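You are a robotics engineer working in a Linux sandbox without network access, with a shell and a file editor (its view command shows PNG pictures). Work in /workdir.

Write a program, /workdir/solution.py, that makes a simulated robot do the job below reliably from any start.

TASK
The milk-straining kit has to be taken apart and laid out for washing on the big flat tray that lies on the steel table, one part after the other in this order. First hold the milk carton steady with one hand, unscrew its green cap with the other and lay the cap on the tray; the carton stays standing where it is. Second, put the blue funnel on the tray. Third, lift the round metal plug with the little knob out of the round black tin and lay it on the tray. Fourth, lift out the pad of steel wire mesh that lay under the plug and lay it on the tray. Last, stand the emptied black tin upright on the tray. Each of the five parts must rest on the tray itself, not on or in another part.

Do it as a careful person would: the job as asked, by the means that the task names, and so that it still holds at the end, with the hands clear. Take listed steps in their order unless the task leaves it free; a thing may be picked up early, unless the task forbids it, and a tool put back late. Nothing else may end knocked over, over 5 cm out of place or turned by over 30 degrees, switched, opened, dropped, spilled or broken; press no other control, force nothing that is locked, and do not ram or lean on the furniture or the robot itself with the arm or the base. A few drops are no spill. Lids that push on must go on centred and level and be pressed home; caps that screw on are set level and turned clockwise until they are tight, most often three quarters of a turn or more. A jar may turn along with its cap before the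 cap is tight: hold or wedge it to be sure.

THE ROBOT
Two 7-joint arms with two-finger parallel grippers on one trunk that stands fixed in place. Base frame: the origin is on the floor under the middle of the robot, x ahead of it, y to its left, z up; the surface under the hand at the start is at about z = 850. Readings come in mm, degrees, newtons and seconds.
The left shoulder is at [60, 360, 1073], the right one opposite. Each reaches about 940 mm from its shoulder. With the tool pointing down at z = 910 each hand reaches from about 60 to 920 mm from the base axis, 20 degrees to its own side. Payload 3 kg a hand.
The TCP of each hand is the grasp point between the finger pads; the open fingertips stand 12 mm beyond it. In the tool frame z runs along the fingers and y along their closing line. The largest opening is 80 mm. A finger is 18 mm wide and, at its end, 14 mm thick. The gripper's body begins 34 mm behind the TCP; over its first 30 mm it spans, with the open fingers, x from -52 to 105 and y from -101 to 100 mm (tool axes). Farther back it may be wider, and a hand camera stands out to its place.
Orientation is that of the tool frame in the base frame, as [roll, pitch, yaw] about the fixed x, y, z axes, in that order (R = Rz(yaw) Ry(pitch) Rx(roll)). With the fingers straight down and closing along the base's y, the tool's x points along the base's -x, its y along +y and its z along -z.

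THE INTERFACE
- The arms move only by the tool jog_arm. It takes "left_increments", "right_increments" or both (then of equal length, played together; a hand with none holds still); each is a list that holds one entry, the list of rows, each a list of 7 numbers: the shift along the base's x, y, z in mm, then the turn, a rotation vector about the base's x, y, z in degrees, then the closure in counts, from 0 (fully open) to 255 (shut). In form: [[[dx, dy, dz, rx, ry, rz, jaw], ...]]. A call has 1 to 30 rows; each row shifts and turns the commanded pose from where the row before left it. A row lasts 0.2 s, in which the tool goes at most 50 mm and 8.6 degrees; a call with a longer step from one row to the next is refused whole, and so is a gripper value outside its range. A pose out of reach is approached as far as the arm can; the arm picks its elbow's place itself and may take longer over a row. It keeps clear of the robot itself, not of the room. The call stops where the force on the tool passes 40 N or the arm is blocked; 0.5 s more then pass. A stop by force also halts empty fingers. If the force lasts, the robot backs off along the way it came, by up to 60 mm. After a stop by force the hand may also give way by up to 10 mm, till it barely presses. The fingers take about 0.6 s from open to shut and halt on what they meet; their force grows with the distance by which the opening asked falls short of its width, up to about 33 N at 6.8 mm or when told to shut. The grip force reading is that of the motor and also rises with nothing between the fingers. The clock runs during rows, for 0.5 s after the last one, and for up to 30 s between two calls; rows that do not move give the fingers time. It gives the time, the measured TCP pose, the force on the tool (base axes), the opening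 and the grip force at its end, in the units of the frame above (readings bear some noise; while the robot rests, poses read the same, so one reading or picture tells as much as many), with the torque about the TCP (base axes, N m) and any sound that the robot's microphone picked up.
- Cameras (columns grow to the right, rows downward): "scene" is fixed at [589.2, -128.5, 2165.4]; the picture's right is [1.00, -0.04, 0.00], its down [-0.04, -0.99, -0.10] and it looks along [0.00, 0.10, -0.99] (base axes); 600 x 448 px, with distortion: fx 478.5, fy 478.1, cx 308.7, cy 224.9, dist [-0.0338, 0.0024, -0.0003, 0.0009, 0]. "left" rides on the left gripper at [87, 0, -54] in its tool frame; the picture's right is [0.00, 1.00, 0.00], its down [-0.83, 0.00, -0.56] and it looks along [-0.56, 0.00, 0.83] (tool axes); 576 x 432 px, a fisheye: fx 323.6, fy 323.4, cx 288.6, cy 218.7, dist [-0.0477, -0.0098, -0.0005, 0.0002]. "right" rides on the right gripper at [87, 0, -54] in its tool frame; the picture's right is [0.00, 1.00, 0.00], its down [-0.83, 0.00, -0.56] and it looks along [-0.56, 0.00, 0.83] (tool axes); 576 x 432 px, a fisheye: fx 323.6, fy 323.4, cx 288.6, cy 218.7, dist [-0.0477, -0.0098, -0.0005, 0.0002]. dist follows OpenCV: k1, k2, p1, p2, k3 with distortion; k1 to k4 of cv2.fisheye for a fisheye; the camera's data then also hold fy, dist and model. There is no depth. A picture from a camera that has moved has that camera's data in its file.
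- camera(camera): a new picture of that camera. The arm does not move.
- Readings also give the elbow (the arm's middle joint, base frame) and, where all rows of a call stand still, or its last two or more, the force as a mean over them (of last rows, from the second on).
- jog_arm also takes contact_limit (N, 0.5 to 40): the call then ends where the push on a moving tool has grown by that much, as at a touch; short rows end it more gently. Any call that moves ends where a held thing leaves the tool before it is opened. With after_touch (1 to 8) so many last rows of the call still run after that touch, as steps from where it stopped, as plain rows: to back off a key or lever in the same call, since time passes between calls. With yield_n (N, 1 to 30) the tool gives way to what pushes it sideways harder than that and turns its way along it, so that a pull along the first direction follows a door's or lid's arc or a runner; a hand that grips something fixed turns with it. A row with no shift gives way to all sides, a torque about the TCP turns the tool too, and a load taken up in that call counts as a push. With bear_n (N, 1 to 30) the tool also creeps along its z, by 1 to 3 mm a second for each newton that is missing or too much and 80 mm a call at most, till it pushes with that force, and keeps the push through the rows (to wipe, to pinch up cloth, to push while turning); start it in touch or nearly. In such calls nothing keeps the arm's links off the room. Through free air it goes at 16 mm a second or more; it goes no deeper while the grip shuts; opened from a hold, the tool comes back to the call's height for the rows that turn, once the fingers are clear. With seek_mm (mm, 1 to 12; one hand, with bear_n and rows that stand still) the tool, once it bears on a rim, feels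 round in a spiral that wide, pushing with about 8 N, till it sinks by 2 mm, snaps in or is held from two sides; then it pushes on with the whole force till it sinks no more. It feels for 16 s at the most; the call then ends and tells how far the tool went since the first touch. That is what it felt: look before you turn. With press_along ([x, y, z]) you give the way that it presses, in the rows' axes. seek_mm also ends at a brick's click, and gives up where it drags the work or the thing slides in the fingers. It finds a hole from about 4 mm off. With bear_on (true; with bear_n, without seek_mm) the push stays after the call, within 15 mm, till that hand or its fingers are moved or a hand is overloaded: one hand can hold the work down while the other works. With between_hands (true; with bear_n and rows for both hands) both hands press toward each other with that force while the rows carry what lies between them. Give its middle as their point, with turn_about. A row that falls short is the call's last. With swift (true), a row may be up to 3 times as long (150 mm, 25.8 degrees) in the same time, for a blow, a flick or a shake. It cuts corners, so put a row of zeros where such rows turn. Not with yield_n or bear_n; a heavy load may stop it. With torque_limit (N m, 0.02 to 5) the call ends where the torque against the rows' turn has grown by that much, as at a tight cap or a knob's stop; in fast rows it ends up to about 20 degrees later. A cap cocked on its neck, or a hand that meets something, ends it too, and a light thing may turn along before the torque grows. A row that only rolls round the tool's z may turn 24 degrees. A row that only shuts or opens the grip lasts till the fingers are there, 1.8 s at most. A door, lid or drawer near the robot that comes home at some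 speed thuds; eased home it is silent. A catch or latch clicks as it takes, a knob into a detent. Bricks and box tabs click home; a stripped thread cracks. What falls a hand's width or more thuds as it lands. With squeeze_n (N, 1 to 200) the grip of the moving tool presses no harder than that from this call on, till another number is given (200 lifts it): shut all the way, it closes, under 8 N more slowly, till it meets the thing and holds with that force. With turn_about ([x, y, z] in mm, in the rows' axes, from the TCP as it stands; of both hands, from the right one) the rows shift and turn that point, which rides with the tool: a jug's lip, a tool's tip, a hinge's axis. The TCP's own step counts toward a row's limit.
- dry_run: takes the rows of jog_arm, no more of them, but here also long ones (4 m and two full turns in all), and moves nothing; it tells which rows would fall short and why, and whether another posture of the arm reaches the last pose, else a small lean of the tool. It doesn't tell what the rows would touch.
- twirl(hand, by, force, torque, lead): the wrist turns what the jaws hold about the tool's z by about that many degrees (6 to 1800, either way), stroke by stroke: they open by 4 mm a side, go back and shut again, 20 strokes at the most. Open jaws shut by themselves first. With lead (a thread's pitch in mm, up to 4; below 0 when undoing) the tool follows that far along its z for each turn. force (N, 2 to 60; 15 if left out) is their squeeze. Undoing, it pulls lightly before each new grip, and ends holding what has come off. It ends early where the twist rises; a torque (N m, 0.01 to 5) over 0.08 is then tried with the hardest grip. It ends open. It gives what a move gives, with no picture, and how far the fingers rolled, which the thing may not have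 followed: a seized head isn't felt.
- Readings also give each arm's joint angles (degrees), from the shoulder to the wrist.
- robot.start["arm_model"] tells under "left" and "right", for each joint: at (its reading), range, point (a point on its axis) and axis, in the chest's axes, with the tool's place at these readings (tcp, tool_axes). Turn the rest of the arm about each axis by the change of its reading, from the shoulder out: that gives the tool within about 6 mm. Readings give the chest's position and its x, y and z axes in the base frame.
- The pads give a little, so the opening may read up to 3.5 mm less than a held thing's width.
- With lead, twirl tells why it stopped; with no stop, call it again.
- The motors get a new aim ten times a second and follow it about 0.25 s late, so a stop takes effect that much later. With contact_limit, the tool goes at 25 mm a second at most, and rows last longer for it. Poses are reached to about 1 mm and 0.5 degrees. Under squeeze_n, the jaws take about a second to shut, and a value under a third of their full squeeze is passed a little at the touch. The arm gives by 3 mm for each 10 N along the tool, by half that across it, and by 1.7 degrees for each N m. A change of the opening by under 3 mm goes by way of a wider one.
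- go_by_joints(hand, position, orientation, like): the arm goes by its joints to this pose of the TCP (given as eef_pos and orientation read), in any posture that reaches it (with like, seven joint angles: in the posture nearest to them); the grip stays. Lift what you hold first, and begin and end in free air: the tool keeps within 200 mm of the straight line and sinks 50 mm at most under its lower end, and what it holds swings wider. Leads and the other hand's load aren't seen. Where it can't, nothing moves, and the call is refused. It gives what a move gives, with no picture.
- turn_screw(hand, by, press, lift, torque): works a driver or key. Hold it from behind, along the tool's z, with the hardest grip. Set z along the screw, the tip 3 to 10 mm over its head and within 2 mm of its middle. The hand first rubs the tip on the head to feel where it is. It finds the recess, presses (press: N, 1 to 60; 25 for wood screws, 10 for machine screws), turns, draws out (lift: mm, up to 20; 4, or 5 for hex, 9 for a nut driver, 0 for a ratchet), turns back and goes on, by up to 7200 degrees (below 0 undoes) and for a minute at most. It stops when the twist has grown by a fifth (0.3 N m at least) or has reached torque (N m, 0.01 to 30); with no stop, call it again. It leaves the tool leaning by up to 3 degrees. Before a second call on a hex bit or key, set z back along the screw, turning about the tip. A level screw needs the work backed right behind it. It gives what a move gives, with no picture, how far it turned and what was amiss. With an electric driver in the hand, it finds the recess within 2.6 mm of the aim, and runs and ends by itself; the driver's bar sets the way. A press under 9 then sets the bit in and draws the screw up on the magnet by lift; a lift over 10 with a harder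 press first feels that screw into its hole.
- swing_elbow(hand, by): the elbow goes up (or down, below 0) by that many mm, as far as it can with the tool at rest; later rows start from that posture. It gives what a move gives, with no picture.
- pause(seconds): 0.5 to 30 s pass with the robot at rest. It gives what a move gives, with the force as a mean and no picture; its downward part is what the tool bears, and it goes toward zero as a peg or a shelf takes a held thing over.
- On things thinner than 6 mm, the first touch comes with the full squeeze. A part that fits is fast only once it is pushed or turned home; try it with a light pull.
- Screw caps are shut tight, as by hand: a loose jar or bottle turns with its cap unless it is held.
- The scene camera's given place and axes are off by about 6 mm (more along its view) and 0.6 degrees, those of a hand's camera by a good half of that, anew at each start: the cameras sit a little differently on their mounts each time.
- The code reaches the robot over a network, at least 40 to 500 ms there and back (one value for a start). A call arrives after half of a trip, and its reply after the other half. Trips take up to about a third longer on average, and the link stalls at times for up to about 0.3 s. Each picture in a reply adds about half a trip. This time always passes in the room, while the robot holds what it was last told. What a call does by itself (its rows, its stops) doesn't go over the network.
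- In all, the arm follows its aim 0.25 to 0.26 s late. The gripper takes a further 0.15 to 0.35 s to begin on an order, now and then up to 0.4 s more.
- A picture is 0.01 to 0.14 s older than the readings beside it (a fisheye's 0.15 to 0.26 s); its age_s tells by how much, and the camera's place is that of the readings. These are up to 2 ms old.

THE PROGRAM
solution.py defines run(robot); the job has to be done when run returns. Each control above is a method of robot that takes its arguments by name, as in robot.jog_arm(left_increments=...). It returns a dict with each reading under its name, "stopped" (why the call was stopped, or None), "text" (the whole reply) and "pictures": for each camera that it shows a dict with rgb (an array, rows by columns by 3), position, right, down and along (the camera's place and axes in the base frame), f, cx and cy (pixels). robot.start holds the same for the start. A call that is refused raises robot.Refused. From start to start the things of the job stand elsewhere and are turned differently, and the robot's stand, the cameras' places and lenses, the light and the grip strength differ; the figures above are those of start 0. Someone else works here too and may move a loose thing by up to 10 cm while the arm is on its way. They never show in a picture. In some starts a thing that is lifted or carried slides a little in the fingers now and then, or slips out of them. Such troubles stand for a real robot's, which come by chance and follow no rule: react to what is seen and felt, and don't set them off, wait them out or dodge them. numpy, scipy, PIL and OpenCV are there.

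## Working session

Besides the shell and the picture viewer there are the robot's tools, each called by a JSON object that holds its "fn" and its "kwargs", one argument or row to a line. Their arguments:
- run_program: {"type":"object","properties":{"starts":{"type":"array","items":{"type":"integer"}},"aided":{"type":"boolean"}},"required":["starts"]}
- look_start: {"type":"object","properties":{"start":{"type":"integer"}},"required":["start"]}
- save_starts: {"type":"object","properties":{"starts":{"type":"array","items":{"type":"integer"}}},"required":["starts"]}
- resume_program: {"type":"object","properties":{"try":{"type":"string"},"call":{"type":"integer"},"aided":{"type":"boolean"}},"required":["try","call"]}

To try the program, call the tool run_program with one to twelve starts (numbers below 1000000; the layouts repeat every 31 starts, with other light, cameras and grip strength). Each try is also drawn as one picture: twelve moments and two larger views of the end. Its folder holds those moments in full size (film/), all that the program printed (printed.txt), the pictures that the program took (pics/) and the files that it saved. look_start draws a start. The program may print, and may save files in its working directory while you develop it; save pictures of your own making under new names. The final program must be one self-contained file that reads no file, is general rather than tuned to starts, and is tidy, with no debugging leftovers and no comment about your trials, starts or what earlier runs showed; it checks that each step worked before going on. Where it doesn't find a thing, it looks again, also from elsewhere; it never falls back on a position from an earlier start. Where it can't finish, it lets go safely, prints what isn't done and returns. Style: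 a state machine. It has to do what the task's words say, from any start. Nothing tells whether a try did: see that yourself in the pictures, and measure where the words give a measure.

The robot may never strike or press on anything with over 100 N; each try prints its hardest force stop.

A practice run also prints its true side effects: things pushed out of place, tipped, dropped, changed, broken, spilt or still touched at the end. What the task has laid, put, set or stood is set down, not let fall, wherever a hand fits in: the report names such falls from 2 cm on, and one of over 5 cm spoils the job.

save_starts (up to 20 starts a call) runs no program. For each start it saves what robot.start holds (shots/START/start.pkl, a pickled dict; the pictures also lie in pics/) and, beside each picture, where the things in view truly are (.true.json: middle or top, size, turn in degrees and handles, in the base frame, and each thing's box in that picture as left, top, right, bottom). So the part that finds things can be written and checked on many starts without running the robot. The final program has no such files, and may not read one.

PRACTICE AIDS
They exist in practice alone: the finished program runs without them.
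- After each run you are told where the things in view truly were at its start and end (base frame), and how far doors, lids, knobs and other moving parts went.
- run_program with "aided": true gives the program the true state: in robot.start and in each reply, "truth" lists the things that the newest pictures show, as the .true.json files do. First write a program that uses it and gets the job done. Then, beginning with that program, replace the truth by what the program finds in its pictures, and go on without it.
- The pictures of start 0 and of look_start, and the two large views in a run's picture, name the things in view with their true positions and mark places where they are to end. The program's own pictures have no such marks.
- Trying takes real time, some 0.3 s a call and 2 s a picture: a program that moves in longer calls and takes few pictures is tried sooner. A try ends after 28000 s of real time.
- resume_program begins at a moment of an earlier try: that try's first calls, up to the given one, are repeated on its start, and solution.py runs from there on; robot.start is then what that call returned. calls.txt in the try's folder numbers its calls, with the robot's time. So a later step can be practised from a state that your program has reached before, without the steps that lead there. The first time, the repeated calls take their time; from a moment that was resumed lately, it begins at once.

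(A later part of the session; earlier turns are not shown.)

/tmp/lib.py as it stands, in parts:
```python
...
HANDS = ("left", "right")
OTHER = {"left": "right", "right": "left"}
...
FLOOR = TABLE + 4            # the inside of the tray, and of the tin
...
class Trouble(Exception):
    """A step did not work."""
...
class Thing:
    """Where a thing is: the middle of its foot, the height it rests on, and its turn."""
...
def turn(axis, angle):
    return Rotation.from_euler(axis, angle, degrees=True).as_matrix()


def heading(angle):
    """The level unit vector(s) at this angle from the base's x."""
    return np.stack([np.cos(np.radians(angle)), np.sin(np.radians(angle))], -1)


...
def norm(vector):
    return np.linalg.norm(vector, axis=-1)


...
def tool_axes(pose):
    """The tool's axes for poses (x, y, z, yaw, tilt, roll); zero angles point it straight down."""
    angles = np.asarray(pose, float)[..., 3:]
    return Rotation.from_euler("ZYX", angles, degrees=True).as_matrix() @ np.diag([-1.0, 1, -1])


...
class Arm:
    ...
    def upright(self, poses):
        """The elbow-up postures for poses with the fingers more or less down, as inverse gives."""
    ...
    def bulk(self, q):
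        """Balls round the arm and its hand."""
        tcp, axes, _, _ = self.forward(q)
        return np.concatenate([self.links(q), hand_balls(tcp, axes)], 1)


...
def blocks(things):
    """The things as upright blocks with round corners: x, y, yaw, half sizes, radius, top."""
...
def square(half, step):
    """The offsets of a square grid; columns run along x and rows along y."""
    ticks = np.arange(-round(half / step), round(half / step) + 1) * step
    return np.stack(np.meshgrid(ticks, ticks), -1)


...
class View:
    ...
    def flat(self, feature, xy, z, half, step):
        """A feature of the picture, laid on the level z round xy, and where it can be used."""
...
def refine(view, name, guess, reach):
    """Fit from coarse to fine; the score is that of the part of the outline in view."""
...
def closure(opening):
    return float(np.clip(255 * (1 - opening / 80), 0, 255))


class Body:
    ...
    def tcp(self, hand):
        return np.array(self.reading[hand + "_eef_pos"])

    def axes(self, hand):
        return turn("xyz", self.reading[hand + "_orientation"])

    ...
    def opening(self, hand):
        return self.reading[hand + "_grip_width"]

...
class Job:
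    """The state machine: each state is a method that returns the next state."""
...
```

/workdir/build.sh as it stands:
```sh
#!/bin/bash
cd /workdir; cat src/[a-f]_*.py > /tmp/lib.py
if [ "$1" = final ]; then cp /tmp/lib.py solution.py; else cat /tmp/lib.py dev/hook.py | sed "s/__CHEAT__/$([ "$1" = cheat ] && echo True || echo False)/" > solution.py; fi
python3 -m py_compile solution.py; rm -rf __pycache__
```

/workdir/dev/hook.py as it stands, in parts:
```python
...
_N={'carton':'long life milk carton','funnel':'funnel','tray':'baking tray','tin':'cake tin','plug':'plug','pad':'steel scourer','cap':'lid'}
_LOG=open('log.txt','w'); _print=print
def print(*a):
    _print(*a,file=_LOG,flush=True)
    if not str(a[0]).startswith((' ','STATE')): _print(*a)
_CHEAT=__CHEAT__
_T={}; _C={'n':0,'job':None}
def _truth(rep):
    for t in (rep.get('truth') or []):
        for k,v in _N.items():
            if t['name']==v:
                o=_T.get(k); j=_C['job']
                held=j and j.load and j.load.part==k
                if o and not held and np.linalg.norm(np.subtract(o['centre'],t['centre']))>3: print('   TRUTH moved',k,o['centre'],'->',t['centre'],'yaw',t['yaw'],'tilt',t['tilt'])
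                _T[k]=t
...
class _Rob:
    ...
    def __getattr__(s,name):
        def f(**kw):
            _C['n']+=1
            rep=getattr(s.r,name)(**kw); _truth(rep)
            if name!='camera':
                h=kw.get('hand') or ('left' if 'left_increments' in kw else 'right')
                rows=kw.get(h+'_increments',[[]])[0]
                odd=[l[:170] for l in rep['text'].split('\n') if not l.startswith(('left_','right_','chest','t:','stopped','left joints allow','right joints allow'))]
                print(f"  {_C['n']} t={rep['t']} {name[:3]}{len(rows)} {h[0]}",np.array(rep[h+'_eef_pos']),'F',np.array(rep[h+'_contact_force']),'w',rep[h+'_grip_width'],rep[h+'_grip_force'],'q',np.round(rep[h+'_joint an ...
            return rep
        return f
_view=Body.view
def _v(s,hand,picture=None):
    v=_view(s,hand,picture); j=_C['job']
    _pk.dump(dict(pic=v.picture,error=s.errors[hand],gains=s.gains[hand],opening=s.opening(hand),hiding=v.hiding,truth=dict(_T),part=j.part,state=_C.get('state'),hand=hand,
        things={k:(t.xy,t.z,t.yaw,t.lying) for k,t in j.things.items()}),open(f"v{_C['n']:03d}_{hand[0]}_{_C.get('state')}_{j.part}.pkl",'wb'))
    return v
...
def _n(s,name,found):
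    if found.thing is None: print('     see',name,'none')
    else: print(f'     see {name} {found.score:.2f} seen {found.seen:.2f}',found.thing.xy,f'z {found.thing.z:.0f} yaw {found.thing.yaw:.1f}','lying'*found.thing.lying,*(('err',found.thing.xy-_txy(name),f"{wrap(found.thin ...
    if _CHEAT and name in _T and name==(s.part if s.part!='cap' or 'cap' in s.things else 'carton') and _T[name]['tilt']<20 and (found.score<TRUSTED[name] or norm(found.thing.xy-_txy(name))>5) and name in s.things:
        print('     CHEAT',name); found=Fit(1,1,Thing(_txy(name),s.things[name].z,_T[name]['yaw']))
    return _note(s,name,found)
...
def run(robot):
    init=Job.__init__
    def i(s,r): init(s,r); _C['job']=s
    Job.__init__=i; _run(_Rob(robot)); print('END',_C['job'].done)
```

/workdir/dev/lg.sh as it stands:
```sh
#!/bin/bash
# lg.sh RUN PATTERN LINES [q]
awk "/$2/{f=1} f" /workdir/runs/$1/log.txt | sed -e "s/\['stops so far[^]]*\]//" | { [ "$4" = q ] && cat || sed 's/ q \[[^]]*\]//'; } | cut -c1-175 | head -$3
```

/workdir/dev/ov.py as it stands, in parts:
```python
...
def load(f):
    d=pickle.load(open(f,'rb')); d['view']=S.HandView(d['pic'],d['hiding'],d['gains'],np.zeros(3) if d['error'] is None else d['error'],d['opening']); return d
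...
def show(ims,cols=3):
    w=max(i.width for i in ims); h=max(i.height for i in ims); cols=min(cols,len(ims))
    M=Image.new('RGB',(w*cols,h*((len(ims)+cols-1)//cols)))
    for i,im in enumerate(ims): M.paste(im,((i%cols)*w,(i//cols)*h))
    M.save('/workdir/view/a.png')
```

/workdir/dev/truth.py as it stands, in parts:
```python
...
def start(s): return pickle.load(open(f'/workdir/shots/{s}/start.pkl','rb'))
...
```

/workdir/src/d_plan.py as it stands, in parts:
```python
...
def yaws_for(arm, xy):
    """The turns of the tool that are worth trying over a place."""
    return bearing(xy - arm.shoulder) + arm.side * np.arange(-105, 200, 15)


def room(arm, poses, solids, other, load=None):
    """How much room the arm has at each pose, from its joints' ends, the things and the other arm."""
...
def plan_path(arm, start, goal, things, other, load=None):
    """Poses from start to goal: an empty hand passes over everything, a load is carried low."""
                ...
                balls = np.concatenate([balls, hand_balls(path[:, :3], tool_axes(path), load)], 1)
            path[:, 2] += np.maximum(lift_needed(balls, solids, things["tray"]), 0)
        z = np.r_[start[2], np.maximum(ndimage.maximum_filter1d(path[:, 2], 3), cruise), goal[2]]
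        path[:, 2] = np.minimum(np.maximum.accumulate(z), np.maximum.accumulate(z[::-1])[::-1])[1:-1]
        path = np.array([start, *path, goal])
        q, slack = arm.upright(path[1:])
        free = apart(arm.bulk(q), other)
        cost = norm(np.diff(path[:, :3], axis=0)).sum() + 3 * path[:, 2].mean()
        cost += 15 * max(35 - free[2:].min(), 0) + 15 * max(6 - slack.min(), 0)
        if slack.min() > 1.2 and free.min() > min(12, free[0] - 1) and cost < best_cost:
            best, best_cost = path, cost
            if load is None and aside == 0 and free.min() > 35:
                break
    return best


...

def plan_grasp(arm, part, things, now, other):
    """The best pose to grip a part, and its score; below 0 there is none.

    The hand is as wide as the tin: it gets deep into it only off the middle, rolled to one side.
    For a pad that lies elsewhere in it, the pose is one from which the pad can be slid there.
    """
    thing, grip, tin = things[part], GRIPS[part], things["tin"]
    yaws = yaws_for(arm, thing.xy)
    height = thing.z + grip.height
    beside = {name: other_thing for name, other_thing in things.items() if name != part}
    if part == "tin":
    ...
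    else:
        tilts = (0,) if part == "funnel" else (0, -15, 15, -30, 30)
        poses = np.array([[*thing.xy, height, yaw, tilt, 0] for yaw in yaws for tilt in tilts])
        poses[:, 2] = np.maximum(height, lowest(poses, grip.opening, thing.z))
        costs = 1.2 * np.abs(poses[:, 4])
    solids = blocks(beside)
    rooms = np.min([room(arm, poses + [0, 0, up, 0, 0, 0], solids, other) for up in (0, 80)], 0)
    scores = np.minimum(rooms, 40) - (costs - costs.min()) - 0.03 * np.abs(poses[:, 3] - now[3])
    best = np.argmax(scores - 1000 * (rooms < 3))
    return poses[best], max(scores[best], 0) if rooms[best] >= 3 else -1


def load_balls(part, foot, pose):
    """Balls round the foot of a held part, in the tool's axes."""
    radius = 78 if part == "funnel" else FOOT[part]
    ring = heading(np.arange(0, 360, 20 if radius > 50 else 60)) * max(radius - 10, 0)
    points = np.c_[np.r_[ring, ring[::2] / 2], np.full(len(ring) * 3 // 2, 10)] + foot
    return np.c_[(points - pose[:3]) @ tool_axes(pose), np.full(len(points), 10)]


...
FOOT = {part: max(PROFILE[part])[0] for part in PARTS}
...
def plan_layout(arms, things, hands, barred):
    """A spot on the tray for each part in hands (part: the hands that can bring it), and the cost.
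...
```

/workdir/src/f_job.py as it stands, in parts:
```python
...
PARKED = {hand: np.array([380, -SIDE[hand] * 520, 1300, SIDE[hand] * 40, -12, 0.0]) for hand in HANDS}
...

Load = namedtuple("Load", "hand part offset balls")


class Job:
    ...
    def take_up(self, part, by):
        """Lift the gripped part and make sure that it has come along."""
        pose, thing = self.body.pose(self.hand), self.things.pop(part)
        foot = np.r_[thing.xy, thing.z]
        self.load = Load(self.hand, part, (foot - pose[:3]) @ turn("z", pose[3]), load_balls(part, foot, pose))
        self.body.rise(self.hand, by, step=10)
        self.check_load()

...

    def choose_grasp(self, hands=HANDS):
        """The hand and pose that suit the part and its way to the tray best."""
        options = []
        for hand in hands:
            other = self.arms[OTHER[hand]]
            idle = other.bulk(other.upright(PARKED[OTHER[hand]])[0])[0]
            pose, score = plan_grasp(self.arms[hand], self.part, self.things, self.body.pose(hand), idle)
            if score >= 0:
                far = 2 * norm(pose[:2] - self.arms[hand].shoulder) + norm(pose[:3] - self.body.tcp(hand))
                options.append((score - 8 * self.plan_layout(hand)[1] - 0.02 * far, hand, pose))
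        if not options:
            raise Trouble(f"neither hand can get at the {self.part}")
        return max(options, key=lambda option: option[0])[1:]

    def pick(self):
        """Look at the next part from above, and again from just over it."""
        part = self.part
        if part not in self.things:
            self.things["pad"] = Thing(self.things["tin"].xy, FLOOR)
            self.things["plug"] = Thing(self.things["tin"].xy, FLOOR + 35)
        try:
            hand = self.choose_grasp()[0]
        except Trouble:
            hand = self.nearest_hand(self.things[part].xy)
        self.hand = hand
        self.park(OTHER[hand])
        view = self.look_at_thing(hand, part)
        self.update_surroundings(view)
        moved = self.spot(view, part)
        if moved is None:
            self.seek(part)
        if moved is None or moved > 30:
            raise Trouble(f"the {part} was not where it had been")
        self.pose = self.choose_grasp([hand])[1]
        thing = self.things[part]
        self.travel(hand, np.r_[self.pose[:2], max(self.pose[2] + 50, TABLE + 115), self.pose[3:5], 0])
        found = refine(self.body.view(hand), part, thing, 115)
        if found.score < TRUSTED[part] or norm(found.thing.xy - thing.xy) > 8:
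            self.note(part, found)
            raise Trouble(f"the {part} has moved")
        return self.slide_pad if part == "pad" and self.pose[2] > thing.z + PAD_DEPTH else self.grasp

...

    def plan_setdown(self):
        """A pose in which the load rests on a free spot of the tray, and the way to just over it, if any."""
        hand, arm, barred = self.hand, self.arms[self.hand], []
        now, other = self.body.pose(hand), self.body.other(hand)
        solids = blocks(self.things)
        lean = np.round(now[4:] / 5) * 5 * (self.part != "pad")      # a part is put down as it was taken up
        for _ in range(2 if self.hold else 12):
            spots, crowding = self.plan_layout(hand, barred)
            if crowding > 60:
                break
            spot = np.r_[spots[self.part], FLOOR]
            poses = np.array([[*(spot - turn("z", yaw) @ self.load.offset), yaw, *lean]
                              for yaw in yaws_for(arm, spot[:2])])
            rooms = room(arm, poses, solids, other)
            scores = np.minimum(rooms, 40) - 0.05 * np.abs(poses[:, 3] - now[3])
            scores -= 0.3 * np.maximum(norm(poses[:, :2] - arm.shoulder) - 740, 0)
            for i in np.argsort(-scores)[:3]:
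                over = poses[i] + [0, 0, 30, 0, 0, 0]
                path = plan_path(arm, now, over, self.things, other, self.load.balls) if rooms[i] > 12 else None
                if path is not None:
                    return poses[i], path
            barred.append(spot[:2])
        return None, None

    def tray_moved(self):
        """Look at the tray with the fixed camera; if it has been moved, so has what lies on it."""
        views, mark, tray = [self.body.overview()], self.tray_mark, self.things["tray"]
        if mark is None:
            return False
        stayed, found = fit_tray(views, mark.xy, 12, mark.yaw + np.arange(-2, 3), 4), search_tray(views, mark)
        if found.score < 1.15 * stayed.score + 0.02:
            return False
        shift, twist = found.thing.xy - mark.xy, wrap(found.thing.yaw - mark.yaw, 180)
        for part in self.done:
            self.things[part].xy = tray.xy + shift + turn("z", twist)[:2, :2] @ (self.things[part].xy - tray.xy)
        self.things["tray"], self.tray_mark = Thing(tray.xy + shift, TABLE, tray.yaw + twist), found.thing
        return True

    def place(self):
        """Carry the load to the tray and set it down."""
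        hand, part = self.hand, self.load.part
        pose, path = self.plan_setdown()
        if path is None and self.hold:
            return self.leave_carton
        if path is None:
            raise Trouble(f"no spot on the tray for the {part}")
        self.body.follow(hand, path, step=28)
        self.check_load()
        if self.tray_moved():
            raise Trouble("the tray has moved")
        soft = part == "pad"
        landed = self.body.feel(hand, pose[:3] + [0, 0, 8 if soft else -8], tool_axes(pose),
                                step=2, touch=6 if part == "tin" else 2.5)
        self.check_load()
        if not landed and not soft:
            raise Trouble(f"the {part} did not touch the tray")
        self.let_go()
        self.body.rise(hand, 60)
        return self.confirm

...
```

```bash
cd /workdir; dev/lg.sh 021_start17 "STATE recover cap" 60 | grep -v "fit cap 0.[012]"; cat dev/ov.py dev/truth.py dev/mont.py
```

```text
STATE recover cap cpu 4
  30 t=83.7 jog1 l [ 380.   520.5 1111.2] F [0.1 0.8 0.6] w 0.0 16.5  
  31 t=85.0 jog1 l [ 380.   520.5 1111.2] F [ 0.2 -0.7 -0.4] w 55.7 0.0  
STATE leave_carton cap cpu 4
  32 t=85.8 jog1 r [ 501.6   -6.  1020.6] F [ 0.7 -0.8  0.6] w 80.0 0.0  
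  33 t=86.8 jog2 r [ 502.4   -7.2 1021.5] F [ 0.5 -0.5  0.2] w 80.0 0.1  
  34 t=89.2 jog9 l [ 380.6  519.1 1299.9] F [0.3 0.  0.1] w 55.7 0.1  
  35 t=91.0 jog6 r [ 504.5   -8.1 1152.2] F [-0.4 -0.3 -0.3] w 80.0 0.0  
  36 t=92.3 go_0 r [ 517.9 -146.  1185.2] F [-0.4  0.  -0.2] w 80.0 0.2  
  37 t=94.2 go_0 r [ 507.9 -266.7 1214.3] F [-0.3  0.4  0.6] w 80.0 0.0  
  38 t=95.5 go_0 r [ 457.1 -413.4 1256.7] F [-0.6  0.1  0.5] w 80.0 0.0  
  39 t=97.4 go_0 r [ 380.6 -519.8 1300.1] F [-0.5  0.3 -0.5] w 80.0 0.1  
STATE pick cap cpu 4
  40 t=100.1 jog9 l [ 433.3  484.5 1122.6] F [ 0.3 -0.2  0.3] w 80.0 0.1  
       fit tin 0.70 seen 0.75 z 850 err [5.3 5.3]
       fit cap 0.59 seen 1.00 z 850 err [ 0.9 -1.7]
     see cap 0.59 seen 1.00 [377.9 528.3] z 850 yaw 0.0  err [ 0.9 -1.7] 
  42 t=103.3 jog11 l [378.7 528.2 962.8] F [ 0.9 -0.2 -0.1] w 80.0 0.1  
       fit cap 0.63 seen 1.00 z 850 err [0.5 0.3]
STATE grasp cap cpu 5
  44 t=105.0 jog5 l [378.1 528.5 953.9] F [-0.9 -0.4  0.1] w 55.7 0.1  
  45 t=110.3 jog24 l [377.8 528.7 862.8] F [ 0.9 -0.2  0.6] w 55.7 0.0  
  46 t=112.1 jog1 l [377.8 528.7 862.8] F [-0.6  0.4 -0.5] w 26.2 24.6  
  47 t=113.5 jog4 l [378.7 528.9 888.4] F [0.1 0.1 0.4] w 26.2 23.5  
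STATE place cap cpu 5
  48 t=120.5 jog30 l [745.   24.3 897.1] F [ 0.2  0.  -1.1] w 26.2 24.6  
  50 t=125.2 jog21 l [745.4  24.2 866.5] F [-0.1 -0.2  0.9] w 26.2 24.2 stopped in row 19 (left hand): the force on the tool changed by as much as was asked; the  
  51 t=126.4 jog7 l [744.5  24.3 866.5] F [0.3 0.2 0.7] w 26.2 23.7 stopped in row 3 (left hand): the force on the tool changed by as much as was asked; the c 
  52 t=127.4 jog2 l [744.6  24.3 866.5] F [-0.7  0.1 -0.3] w 26.2 24.2  
   TRUTH moved cap [744.0, 25.0, 860.0] -> [743.0, 22.0, 859.0] yaw -51.0 tilt 0
  53 t=129.0 jog1 l [744.9  24.7 866.2] F [-0.1  0.8  0.1] w 56.1 0.1  
  54 t=130.5 jog5 l [745.4  24.8 927.6] F [ 0.3  0.5 -0.9] w 56.2 0.0  
STATE confirm cap cpu 5
  55 t=132.1 jog1 l [745.4  24.8 927.5] F [ 1.5 -0.2  0.9] w 80.1 0.1  
       fit cap 0.59 seen 1.00 z 854 err [-0.   0.3]
     see cap 0.59 seen 1.00 [743.   22.3] z 854 yaw 0.0  err [-0.   0.3] 
STATE pick funnel cpu 6
  57 t=137.0 jog20 l [ 337.7 -225.5 1118.9] F [-0.7 -0.3 -0.2] w 80.1 0.0  
       fit funnel 0.69 seen 1.00 z 850 err [ 0.4 -1.4]
     see funnel 0.69 seen 1.00 [ 279.3 -198.4] z 850 yaw 0.0  err [ 0.4 -1.4] 
  59 t=139.7 jog9 l [ 278.3 -197.2 1003.7] F [ 0.2 -0.1 -0.5] w 80.1 0.0  
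       fit funnel 0.67 seen 1.00 z 850 err [0.4 0.5]
STATE grasp funnel cpu 6
  61 t=141.3 jog5 l [ 280.9 -199.5  993.7] F [-0.4 -0.3  0.4] w 60.2 0.2  
  62 t=144.3 jog12 l [ 278.5 -198.   952.6] F [0.1 0.1 0.2] w 60.2 0.0  
  63 t=146.3 jog1 l [ 278.5 -198.2  952.7] F [-0.5 -1.2  2.2] w 16.4 22.8  
  64 t=147.7 jog4 l [ 279.3 -197.7  975.4] F [ 0.4  0.  -1.3] w 16.4 22.4  
STATE place funnel cpu 6
  65 t=153.4 jog24 l [ 681.3 -113.7  988.2] F [-0.2  0.8  0.6] w 16.1 21.4  
  67 t=157.5 jog21 l [ 683.7 -116.1  960.5] F [-0.2  0.7  0.3] w 16.1 21.7 stopped in row 16 (left hand): the force on the tool changed by as much as was asked; the  
  68 t=158.8 jog6 l [ 683.7 -114.9  960.5] F [-0.6 -0.5  0.4] w 16.1 21.9 stopped in row 3 (left hand): the force on the tool changed by as much as was asked; the c 
  69 t=159.7 jog2 l [ 683.3 -116.   960.5] F [-0.3  0.1 -0.1] w 16.1 21.8  
  70 t=161.6 jog1 l [ 683.6 -116.   960.6] F [-0.8 -0.4  1.7] w 59.7 0.1  
  71 t=163.2 jog5 l [ 684.5 -115.7 1020.8] F [ 0.2 -0.2  0.7] w 59.7 0.0  
STATE confirm funnel cpu 7
  72 t=164.3 jog1 l [ 684.5 -115.7 1020.7] F [ 0.6 -0.9 -0.2] w 79.5 0.0  
       fit funnel 0.61 seen 1.00 z 854 err [1.  0.5]
     see funnel 0.61 seen 1.00 [ 685.  -115.5] z 854 yaw 0.0  err [1.  0.5] 
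STATE pick plug cpu 7
  74 t=168.6 jog16 l [ 433.5  227.2 1122.1] F [ 0.2  0.4 -0.5] w 79.5 0.0  
import sys,pickle; sys.path[:0]=['/tmp','/workdir/dev']
import lib as S, numpy as np, cv2
from truth import txy
from PIL import Image, ImageDraw
def load(f):
    d=pickle.load(open(f,'rb')); d['view']=S.HandView(d['pic'],d['hiding'],d['gains'],np.zeros(3) if d['error'] is None else d['error'],d['opening']); return d
def px(v,P): return S.lens(v.picture,(np.asarray(P,float)-v.eye)@v.axes.T)
def ring(xy,r,z): return np.c_[S.heading(np.arange(0,361,5))*r+xy,np.full(73,z)]
def draw(v,curves,box=None,scale=3,gain=1.0):
    im=Image.fromarray(np.uint8(np.clip(v.picture['rgb']*gain,0,255)))
    if box is None:
        p=np.concatenate([px(v,c) for c in curves]); box=(*(p.min(0)-15).astype(int),*(p.max(0)+15).astype(int))
    im=im.crop(box); scale=scale or 600/max(im.size); im=im.resize((int(im.width*scale),int(im.height*scale)),Image.BICUBIC); D=ImageDraw.Draw(im)
    for i,c in enumerate(curves):
        for x,y in (px(v,c)-box[:2]+.5)*scale: D.ellipse((x-1,y-1,x+1,y+1),fill=[(255,255,0),(255,0,255),(0,255,255),(255,0,0),(0,255,0)][i%5])
    return im
def show(ims,cols=3):
    w=max(i.width for i in ims); h=max(i.height for i in ims); cols=min(cols,len(ims))
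    M=Image.new('RGB',(w*cols,h*((len(ims)+cols-1)//cols)))
    for i,im in enumerate(ims): M.paste(im,((i%cols)*w,(i//cols)*h))
    M.save('/workdir/view/a.png')
import json,pickle,numpy as np
NAMES={'carton':'long life milk carton','funnel':'funnel','tray':'baking tray','tin':'cake tin','plug':'plug','pad':'steel scourer','cap':'lid'}
def truth(s):
    T={}
    for c in ['scene','left','right']:
        for x in json.load(open(f'/workdir/shots/{s}/pics/000_{c}.true.json'))['things']: T[x['name']]=x
    return T
def start(s): return pickle.load(open(f'/workdir/shots/{s}/start.pkl','rb'))
def txy(n,t):
    xy=np.array(t['centre'][:2],float)
    if n=='funnel' and t['tilt']<20: xy=xy-10*np.array([np.cos(np.radians(t['yaw'])),np.sin(np.radians(t['yaw']))])
    return xy
def things(S,s,names=('carton','funnel','tray','tin')):
    T=truth(s); return {n:S.Thing(txy(n,T[NAMES[n]]),850.,T[NAMES[n]]['yaw']) for n in names}
import sys,pickle,numpy as np
from PIL import Image, ImageDraw
def mont(files,out,cols=3,scale=1.0):
    ims=[]
    for f in files:
        im=Image.fromarray(pickle.load(open(f,'rb'))['pic']['rgb']) if f.endswith('.pkl') else Image.open(f).convert('RGB')
        im=im.resize((int(im.width*scale),int(im.height*scale)),Image.LANCZOS)
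        ImageDraw.Draw(im).text((3,3),'/'.join(f.split('/')[-3:]),fill=(255,255,0)); ims.append(im)
    w=max(i.width for i in ims); h=max(i.height for i in ims)
    cols=min(cols,len(ims))
    M=Image.new('RGB',(w*cols,h*((len(ims)+cols-1)//cols)))
    for i,im in enumerate(ims): M.paste(im,((i%cols)*w,(i//cols)*h))
    M.save(out)
if __name__=='__main__':
    mont(sys.argv[3:],'/workdir/view/a.png',int(sys.argv[1]),float(sys.argv[2]))
```

View /workdir/runs/021_start17/film.png

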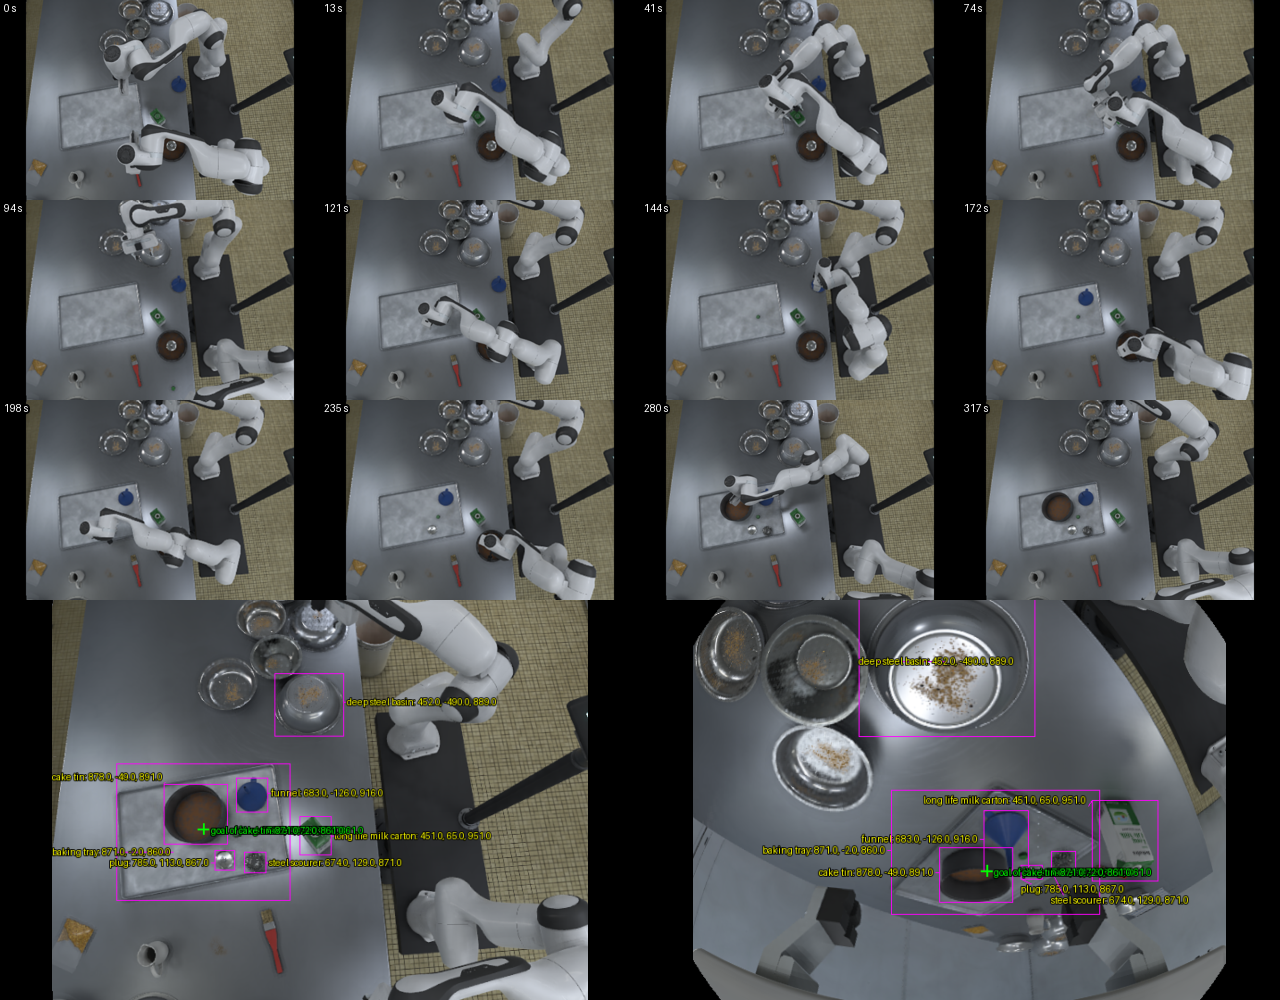

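```bash
cd /workdir; cat > dev/t_plug.py <<'P'
import sys,glob; sys.path[:0]=['/tmp','/workdir/dev']
from ov import *
from lib import *
from multiprocessing import Pool
def one(f):
    try: d=load(f)
    except Exception as e: return []
    v=d['view']; out=[]
    for name in ('plug','pad'):
        t=d['truth'].get(name)
        if not t or t['tilt']>10: continue
        xy=np.array(t['centre'][:2]); z=t['centre'][2]-(13 if name=='plug' else 17)
        if z>895: continue
        if name=='pad' and 'plug' in d['truth'] and norm(xy-d['truth']['plug']['centre'][:2])<30: continue
        if norm(xy-v.eye[:2])>450: continue
        try:
            a=refine(v,'plug',Thing(xy,z),15); b=refine(v,'pad',Thing(xy,z),15)
        except Exception as e: continue
        if a.seen<0.7: continue
        r,valid=v.flat(roughness,xy,z+(5 if name=='plug' else 25),26,1)
        m=(norm(square(26,1))<26)&valid
        if m.sum()<100: continue
        out.append((name,norm(np.r_[xy,z]-v.eye),a.score,b.score,np.percentile(r[m],25),np.median(r[m]),f,z))
    return out
if __name__=='__main__':
    fs=sorted(glob.glob('runs/021_*/v*.pkl')+glob.glob('runs/014_*/v*.pkl'))
    R=sum(Pool(8).map(one,fs),[])
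    pickle.dump(R,open('/tmp/R.pkl','wb'))
    for lo,hi in ((0,260),(260,420),(420,900)):
        for name in ('plug','pad'):
            A=np.array([r[2:6] for r in R if r[0]==name and lo<r[1]<=hi])
            print(lo,hi,name,len(A)); 
            for i,l in enumerate(('plugfit','padfit','r25','r50')): print('    ',l,np.round(np.percentile(A[:,i],[0,5,25,50,75,95,100]),2))
P
nproc; python3 dev/t_plug.py
```

```text
2
0 260 plug 79
     plugfit [0.07 0.48 0.55 0.6  0.65 0.69 0.73]
     padfit [0.   0.32 0.35 0.41 0.47 0.58 0.6 ]
     r25 [-3.33 -3.19 -3.16 -3.12 -3.1  -2.96 -2.86]
     r50 [-3.31 -3.   -2.91 -2.86 -2.8  -2.69 -2.54]
0 260 pad 95
     plugfit [0.18 0.21 0.26 0.29 0.34 0.36 0.39]
     padfit [0.72 0.8  0.83 0.85 0.87 0.89 0.89]
     r25 [-2.64 -2.54 -2.42 -2.3  -2.19 -2.07 -2.04]
     r50 [-2.26 -2.2  -2.09 -1.94 -1.83 -1.75 -1.73]
260 420 plug 77
     plugfit [0.1  0.28 0.49 0.75 0.89 0.91 0.92]
     padfit [0.   0.22 0.71 0.83 0.86 0.87 0.88]
     r25 [-3.31 -3.03 -2.95 -2.91 -2.81 -2.58 -2.33]
     r50 [-3.28 -2.79 -2.66 -2.59 -2.47 -2.24 -2.08]
260 420 pad 86
     plugfit [0.15 0.23 0.27 0.3  0.36 0.55 0.61]
     padfit [0.42 0.66 0.76 0.81 0.84 0.86 0.87]
     r25 [-2.67 -2.56 -2.32 -2.15 -2.09 -2.   -1.9 ]
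     r50 [-2.41 -2.31 -2.   -1.85 -1.78 -1.64 -1.58]
420 900 plug 136
     plugfit [0.13 0.4  0.57 0.69 0.82 0.88 0.9 ]
     padfit [0.16 0.4  0.63 0.71 0.78 0.83 0.86]
     r25 [-2.99 -2.88 -2.75 -2.62 -2.42 -2.12 -1.55]
     r50 [-2.63 -2.59 -2.46 -2.33 -2.15 -1.86 -1.36]
420 900 pad 12
     plugfit [0.04 0.22 0.42 0.46 0.48 0.53 0.54]
     padfit [0.03 0.25 0.55 0.61 0.64 0.69 0.74]
     r25 [-3.06 -2.85 -2.64 -2.54 -2.22 -2.01 -1.95]
     r50 [-2.99 -2.74 -2.52 -2.36 -2.04 -1.85 -1.84]
```

```bash
cd /workdir; python3 - <<'P'
p='src/d_plan.py'; s=open(p).read()
s=s.replace('''        cost += 15 * max(35 - free[2:].min(), 0) + 15 * max(6 - slack.min(), 0)
        if slack.min() > 1.2 and free.min()''','''        cost += 15 * max(35 - free[2:].min(), 0) + 15 * max(6 - slack.min(), 0)
        if slack[3 * (load is None):].min() > 1.2 and free.min()''')
s=s.replace('''def plan_grasp(arm, part, things, now, other):
    """The best pose to grip a part, and its score; below 0 there is none.
''','''def plan_grasps(arm, part, things, now, other):
    """The best few ways to grip a part, as scores and poses.
''')
s=s.replace('''    best = np.argmax(scores - 1000 * (rooms < 3))
    return poses[best], max(scores[best], 0) if rooms[best] >= 3 else -1
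''','''    return [(scores[i], poses[i]) for i in np.argsort(-scores) if rooms[i] >= 3][:6]
''')
s=s.replace('''def load_balls(part, foot, pose):
    """Balls round the foot of a held part, in the tool's axes."""
    radius = 78 if part == "funnel" else FOOT[part]
    ring = heading(np.arange(0, 360, 20 if radius > 50 else 60)) * max(radius - 10, 0)
    points = np.c_[np.r_[ring, ring[::2] / 2], np.full(len(ring) * 3 // 2, 10)] + foot
    return np.c_[(points - pose[:3]) @ tool_axes(pose), np.full(len(points), 10)]
''','''# A held part: its foot as seen from the TCP (turned with the tool's yaw), and balls round that foot.
Load = namedtuple("Load", "hand part offset balls")


def loaded(hand, part, thing, pose):
    """The load of a hand that grips the thing in this pose."""
    radius = 78 if part == "funnel" else FOOT[part]
    offset = np.r_[thing.xy, thing.z] - pose[:3]
    ring = heading(np.arange(0, 360, 20 if radius > 50 else 60)) * max(radius - 10, 0)
    points = np.c_[np.r_[ring, ring[::2] / 2], np.full(len(ring) * 3 // 2, 10)] + offset
    balls = np.c_[points @ tool_axes(pose), np.full(len(points), 10)]
    return Load(hand, part, offset @ turn("z", pose[3]), balls)
''')
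open(p,'w').write(s)

p='src/f_job.py'; s=open(p).read()
s=s.replace('''Load = namedtuple("Load", "hand part offset balls")

''','')
s=s.replace('''        pose, thing = self.body.pose(self.hand), self.things.pop(part)
        foot = np.r_[thing.xy, thing.z]
        self.load = Load(self.hand, part, (foot - pose[:3]) @ turn("z", pose[3]), load_balls(part, foot, pose))
''','''        self.load = loaded(self.hand, part, self.things.pop(part), self.body.pose(self.hand))
''')
old=s[s.index("    def choose_grasp"):s.index("    def pick(self)")]
new='''    def plan_setdown(self, load, now, other, tries):
        """A pose in which a load rests on a free spot of the tray, and the way to just over it, if any."""
        arm, barred = self.arms[load.hand], []
        things = {name: thing for name, thing in self.things.items() if name != load.part}
        lean = np.round(now[4:] / 5) * 5 * (load.part != "pad")      # a part is put down as it was taken up
        for _ in range(tries):
            spots, crowding = self.plan_layout(load.hand, barred)
            if crowding > 60:
                break
            spot = np.r_[spots[load.part], FLOOR]
            poses = np.array([[*(spot - turn("z", yaw) @ load.offset), yaw, *lean]
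                              for yaw in yaws_for(arm, spot[:2])])
            rooms = room(arm, poses, blocks(things), other)
            scores = np.minimum(rooms, 40) - 0.05 * np.abs(poses[:, 3] - now[3])
            scores -= 0.3 * np.maximum(norm(poses[:, :2] - arm.shoulder) - 740, 0)
            for i in np.argsort(-scores)[:3]:
                over = poses[i] + [0, 0, 30, 0, 0, 0]
                path = plan_path(arm, now, over, things, other, load.balls) if rooms[i] > 12 else None
                if path is not None:
                    return poses[i], path
            barred.append(spot[:2])
        return None, None

    def choose_grasp(self, hands=HANDS):
        """The hand and pose that suit the part best, of those from which it can be brought to the tray."""
        options = []
        for hand in hands:
            other = self.arms[OTHER[hand]]
            idle = other.bulk(other.upright(PARKED[OTHER[hand]])[0])[0]
            crowding = self.plan_layout(hand)[1]
            for score, pose in plan_grasps(self.arms[hand], self.part, self.things, self.body.pose(hand), idle):
                far = 2 * norm(pose[:2] - self.arms[hand].shoulder) + norm(pose[:3] - self.body.tcp(hand))
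                options.append((score - 8 * crowding - 0.02 * far, hand, pose, idle))
        for tries in (2, 8):
            for _, hand, pose, idle in sorted(options, key=lambda option: -option[0]):
                load = loaded(hand, self.part, self.things[self.part], pose)
                if self.plan_setdown(load, pose + [0, 0, 25, 0, 0, 0], idle, tries)[1] is not None:
                    return hand, pose
        raise Trouble(f"neither hand can bring the {self.part} to the tray")

'''
s=s.replace(old,new)
old=s[s.index("    def plan_setdown(self):"):s.index("    def tray_moved")]
s=s.replace(old,'')
s=s.replace("        pose, path = self.plan_setdown()\n","        pose, path = self.plan_setdown(self.load, self.body.pose(hand), self.body.other(hand),\n                                       2 if self.hold else 12)\n")
s=s.replace("8 if soft else -8]","8 if soft else -25]")
s=s.replace('''norm(found.thing.xy - thing.xy) > 8:''','''norm(found.thing.xy - thing.xy) > (14 if part == "tin" else 8):''')
open(p,'w').write(s)
P
./build.sh; grep -n "def spot" -A12 src/f_job.py
```

```text
113:    def spot(self, view, name, reach=115):
114-        """Find a thing again near its last place, as note does."""
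115-        found = refine(view, name, self.things[name], reach)
116-        if found.thing and name != "carton":
117-            z = rest_height(name, found.thing.xy, self.things)
118-            if z != found.thing.z:
119-                found = refine(view, name, Thing(found.thing.xy, z), 30)
120-        return self.note(name, found)
121-
122-    def glance(self, view, names):
123-        """Bring up to date those of the things that happen to be in full view."""
124-        for name in names:
125-            if name in self.things and norm(self.things[name].xy - view.eye[:2]) < 300:
```

```bash
cd /workdir; python3 - <<'P'
p='dev/hook.py'; s=open(p).read()
s=s.replace('''            _C['n']+=1
            rep=getattr(s.r,name)(**kw); _truth(rep)
''','''            _C['n']+=1
            j=_C['job']; drop=False
            if name=='jog_arm' and j.load and j.load.part in _DROP and _C.get('state')=='place':
                key=j.load.hand+'_increments'; rows=kw.get(key,[[]])[0]
                if len(rows)>=14 and 'contact_limit' not in kw:
                    _DROP.remove(j.load.part); k=_RNG.integers(0,len(rows)-7); rows=[list(r) for r in rows[:k+4]]
                    for r in rows[k:]: r[6]=closure(min(80,j.body.opening(j.load.hand)+(45 if j.load.part=='pad' else 14)))
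                    getattr(s.r,name)(**{key:[rows]}); kw={key:[[[0]*6+[255]]]}; drop=True; _C['n']+=1
            rep=getattr(s.r,name)(**kw); _truth(rep)
            if drop: rep['stopped']='DROP: the held thing left the tool'; _C['fell']=j.load.part
            if name=='camera' and _C.get('fell') and any(t['name']==_N[_C['fell']] for t in rep.get('truth') or []) and not j.load:
                t=_T[_C['fell']]; print('FELL',_C.pop('fell'),t['centre'],'yaw',t['yaw'],'tilt',t['tilt'])
            if 'left the tool' in (rep.get('stopped') or '') and j.load: _C['fell']=j.load.part
''')
s=s.replace("_CHEAT=__CHEAT__\n","_CHEAT=False; _DROP=__DROP__\n")
s=s.replace("    init=Job.__init__\n","    global _RNG; _RNG=np.random.default_rng(int(robot.start['pictures']['left']['rgb'].sum()))\n    init=Job.__init__\n")
s=s.replace("if not str(a[0]).startswith((' ','STATE')): _print(*a)","if not str(a[0]).startswith((' ','STATE','END')) and a not in _SAID: _print(*a); _SAID.append(a)")
s=s.replace("_LOG=open","_SAID=[]; _LOG=open")
s=s.replace("t.yaw,t.lying)","t.yaw,t.tipped)").replace("'lying'*found.thing.lying","'tipped'*found.thing.tipped")
open(p,'w').write(s)
P
cat > build.sh <<'E'
#!/bin/bash
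# build.sh final | build.sh [parts to drop on purpose]
cd /workdir; cat src/[a-f]_*.py > /tmp/lib.py
if [ "$1" = final ]; then cp /tmp/lib.py solution.py; else cat /tmp/lib.py dev/hook.py | sed "s/__DROP__/'$*'.split()/" > solution.py; fi
python3 -m py_compile solution.py; rm -rf __pycache__
E
python3 - <<'P'
import glob,pickle,sys
sys.path[:0]=['/tmp','/workdir/dev']
for f in sorted(glob.glob('/workdir/runs/0*_start4/v*plug.pkl')):
    d=pickle.load(open(f,'rb')); t=d['truth'].get('plug'); print(f[14:],t['centre'],t['yaw'],t['tilt'],t.get('size'))
P
```

```text
011_start4/v063_l_pick_plug.pkl [370.0, 200.0, 902.0] -90.0 0 [68.0, 68.0, 27.0]
011_start4/v065_l_pick_plug.pkl [370.0, 200.0, 902.0] -90.0 0 [68.0, 68.0, 27.0]
011_start4/v074_l_pick_plug.pkl [417.0, 194.0, 871.0] -133.0 140 [68.0, 68.0, 27.0]
011_start4/v076_l_pick_plug.pkl [417.0, 194.0, 871.0] -133.0 140 [68.0, 68.0, 27.0]
011_start4/v078_l_pick_plug.pkl [417.0, 194.0, 871.0] -133.0 140 [68.0, 68.0, 27.0]
011_start4/v080_l_pick_plug.pkl [417.0, 194.0, 871.0] -133.0 140 [68.0, 68.0, 27.0]
011_start4/v083_l_pick_plug.pkl [417.0, 194.0, 871.0] -133.0 140 [68.0, 68.0, 27.0]
011_start4/v085_l_pick_plug.pkl [417.0, 194.0, 871.0] -133.0 140 [68.0, 68.0, 27.0]
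011_start4/v088_l_pick_plug.pkl [417.0, 194.0, 871.0] -133.0 140 [68.0, 68.0, 27.0]
011_start4/v090_l_pick_plug.pkl [417.0, 194.0, 871.0] -133.0 140 [68.0, 68.0, 27.0]
011_start4/v093_l_pick_plug.pkl [417.0, 194.0, 871.0] -133.0 140 [68.0, 68.0, 27.0]
011_start4/v095_l_pick_plug.pkl [417.0, 194.0, 871.0] -133.0 140 [68.0, 68.0, 27.0]
011_start4/v098_l_pick_plug.pkl [417.0, 194.0, 871.0] -133.0 140 [68.0, 68.0, 27.0]
011_start4/v100_l_pick_plug.pkl [417.0, 194.0, 871.0] -133.0 140 [68.0, 68.0, 27.0]
011_start4/v103_l_pick_plug.pkl [417.0, 194.0, 871.0] -133.0 140 [68.0, 68.0, 27.0]
011_start4/v105_l_pick_plug.pkl [417.0, 194.0, 871.0] -133.0 140 [68.0, 68.0, 27.0]
011_start4/v108_l_pick_plug.pkl [417.0, 194.0, 871.0] -133.0 140 [68.0, 68.0, 27.0]
011_start4/v110_l_pick_plug.pkl [417.0, 194.0, 871.0] -133.0 140 [68.0, 68.0, 27.0]
```

```bash
cd /workdir; cat > /tmp/v.py <<'P'
import sys,glob; sys.path[:0]=['/tmp','/workdir/dev']
from ov import *
from lib import *
R=pickle.load(open('/tmp/R.pkl','rb'))
ims=[]
def crop(f,xy,z,half=90):
    v=load(f)['view']; rgb,valid=v.flat(np.asarray,np.array(xy,float),z,half,half/100)
    return Image.fromarray(np.uint8(np.clip(rgb*1.3,0,255)))
for f in ('v074_l_pick_plug','v076_l_pick_plug','v078_l_pick_plug'): ims.append(crop(f'runs/011_start4/{f}.pkl',(400,194),875))
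A=sorted([r for r in R if r[0]=='plug' and 260<r[1]<420],key=lambda r:-r[4])[:4]+sorted([r for r in R if r[0]=='plug' and 260<r[1]<420],key=lambda r:r[2])[:5]
B=sorted([r for r in R if r[0]=='pad' and 260<r[1]<420],key=lambda r:r[4])[:3]+sorted([r for r in R if r[0]=='pad' and 260<r[1]<420],key=lambda r:-r[2])[:3]
for r in A+B:
    d=pickle.load(open(r[6],'rb')); print(r[0],np.round(r[1:6],2),r[6][5:]); ims.append(crop(r[6],d['truth'][r[0]]['centre'][:2],r[7]+5,60))
show(ims,6)
P
python3 /tmp/v.py
```

```text
plug [409.4    0.75   0.83  -2.33  -2.14] 021_start21/v016_r_hold_carton_cap.pkl
plug [350.88   0.49   0.52  -2.42  -2.17] 021_start17/v043_l_pick_cap.pkl
plug [410.12   0.82   0.83  -2.52  -2.21] 021_start17/v008_l_reach_carton_cap.pkl
plug [410.37   0.75   0.84  -2.53  -2.08] 014_start19/v008_r_reach_carton_cap.pkl
plug [ 3.539e+02  1.000e-01  0.000e+00 -3.300e+00 -3.280e+00] 021_start22/v138_l_pick_tin.pkl
plug [ 3.5523e+02  1.2000e-01  0.0000e+00 -3.3000e+00 -3.2800e+00] 021_start22/v143_l_pick_tin.pkl
plug [ 2.8646e+02  1.2000e-01  2.1000e-01 -3.0200e+00 -2.8600e+00] 021_start29/v130_r_confirm_tin.pkl
plug [ 3.5571e+02  1.8000e-01  1.6000e-01 -3.3100e+00 -3.2800e+00] 021_start22/v136_l_pick_tin.pkl
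plug [ 3.539e+02  3.000e-01  2.200e-01 -2.850e+00 -2.570e+00] 021_start24/v096_l_pick_pad.pkl
pad [403.37   0.55   0.65  -2.67  -2.41] 021_start22/v143_l_pick_tin.pkl
pad [407.54   0.55   0.67  -2.64  -2.36] 021_start22/v138_l_pick_tin.pkl
pad [339.06   0.6    0.63  -2.62  -2.26] 014_start18/v162_l_inspect_None.pkl
pad [351.1    0.61   0.74  -2.12  -1.89] 021_start25/v169_r_pick_plug.pkl
pad [339.06   0.6    0.63  -2.62  -2.26] 014_start18/v162_l_inspect_None.pkl
pad [403.37   0.55   0.65  -2.67  -2.41] 021_start22/v143_l_pick_tin.pkl
```

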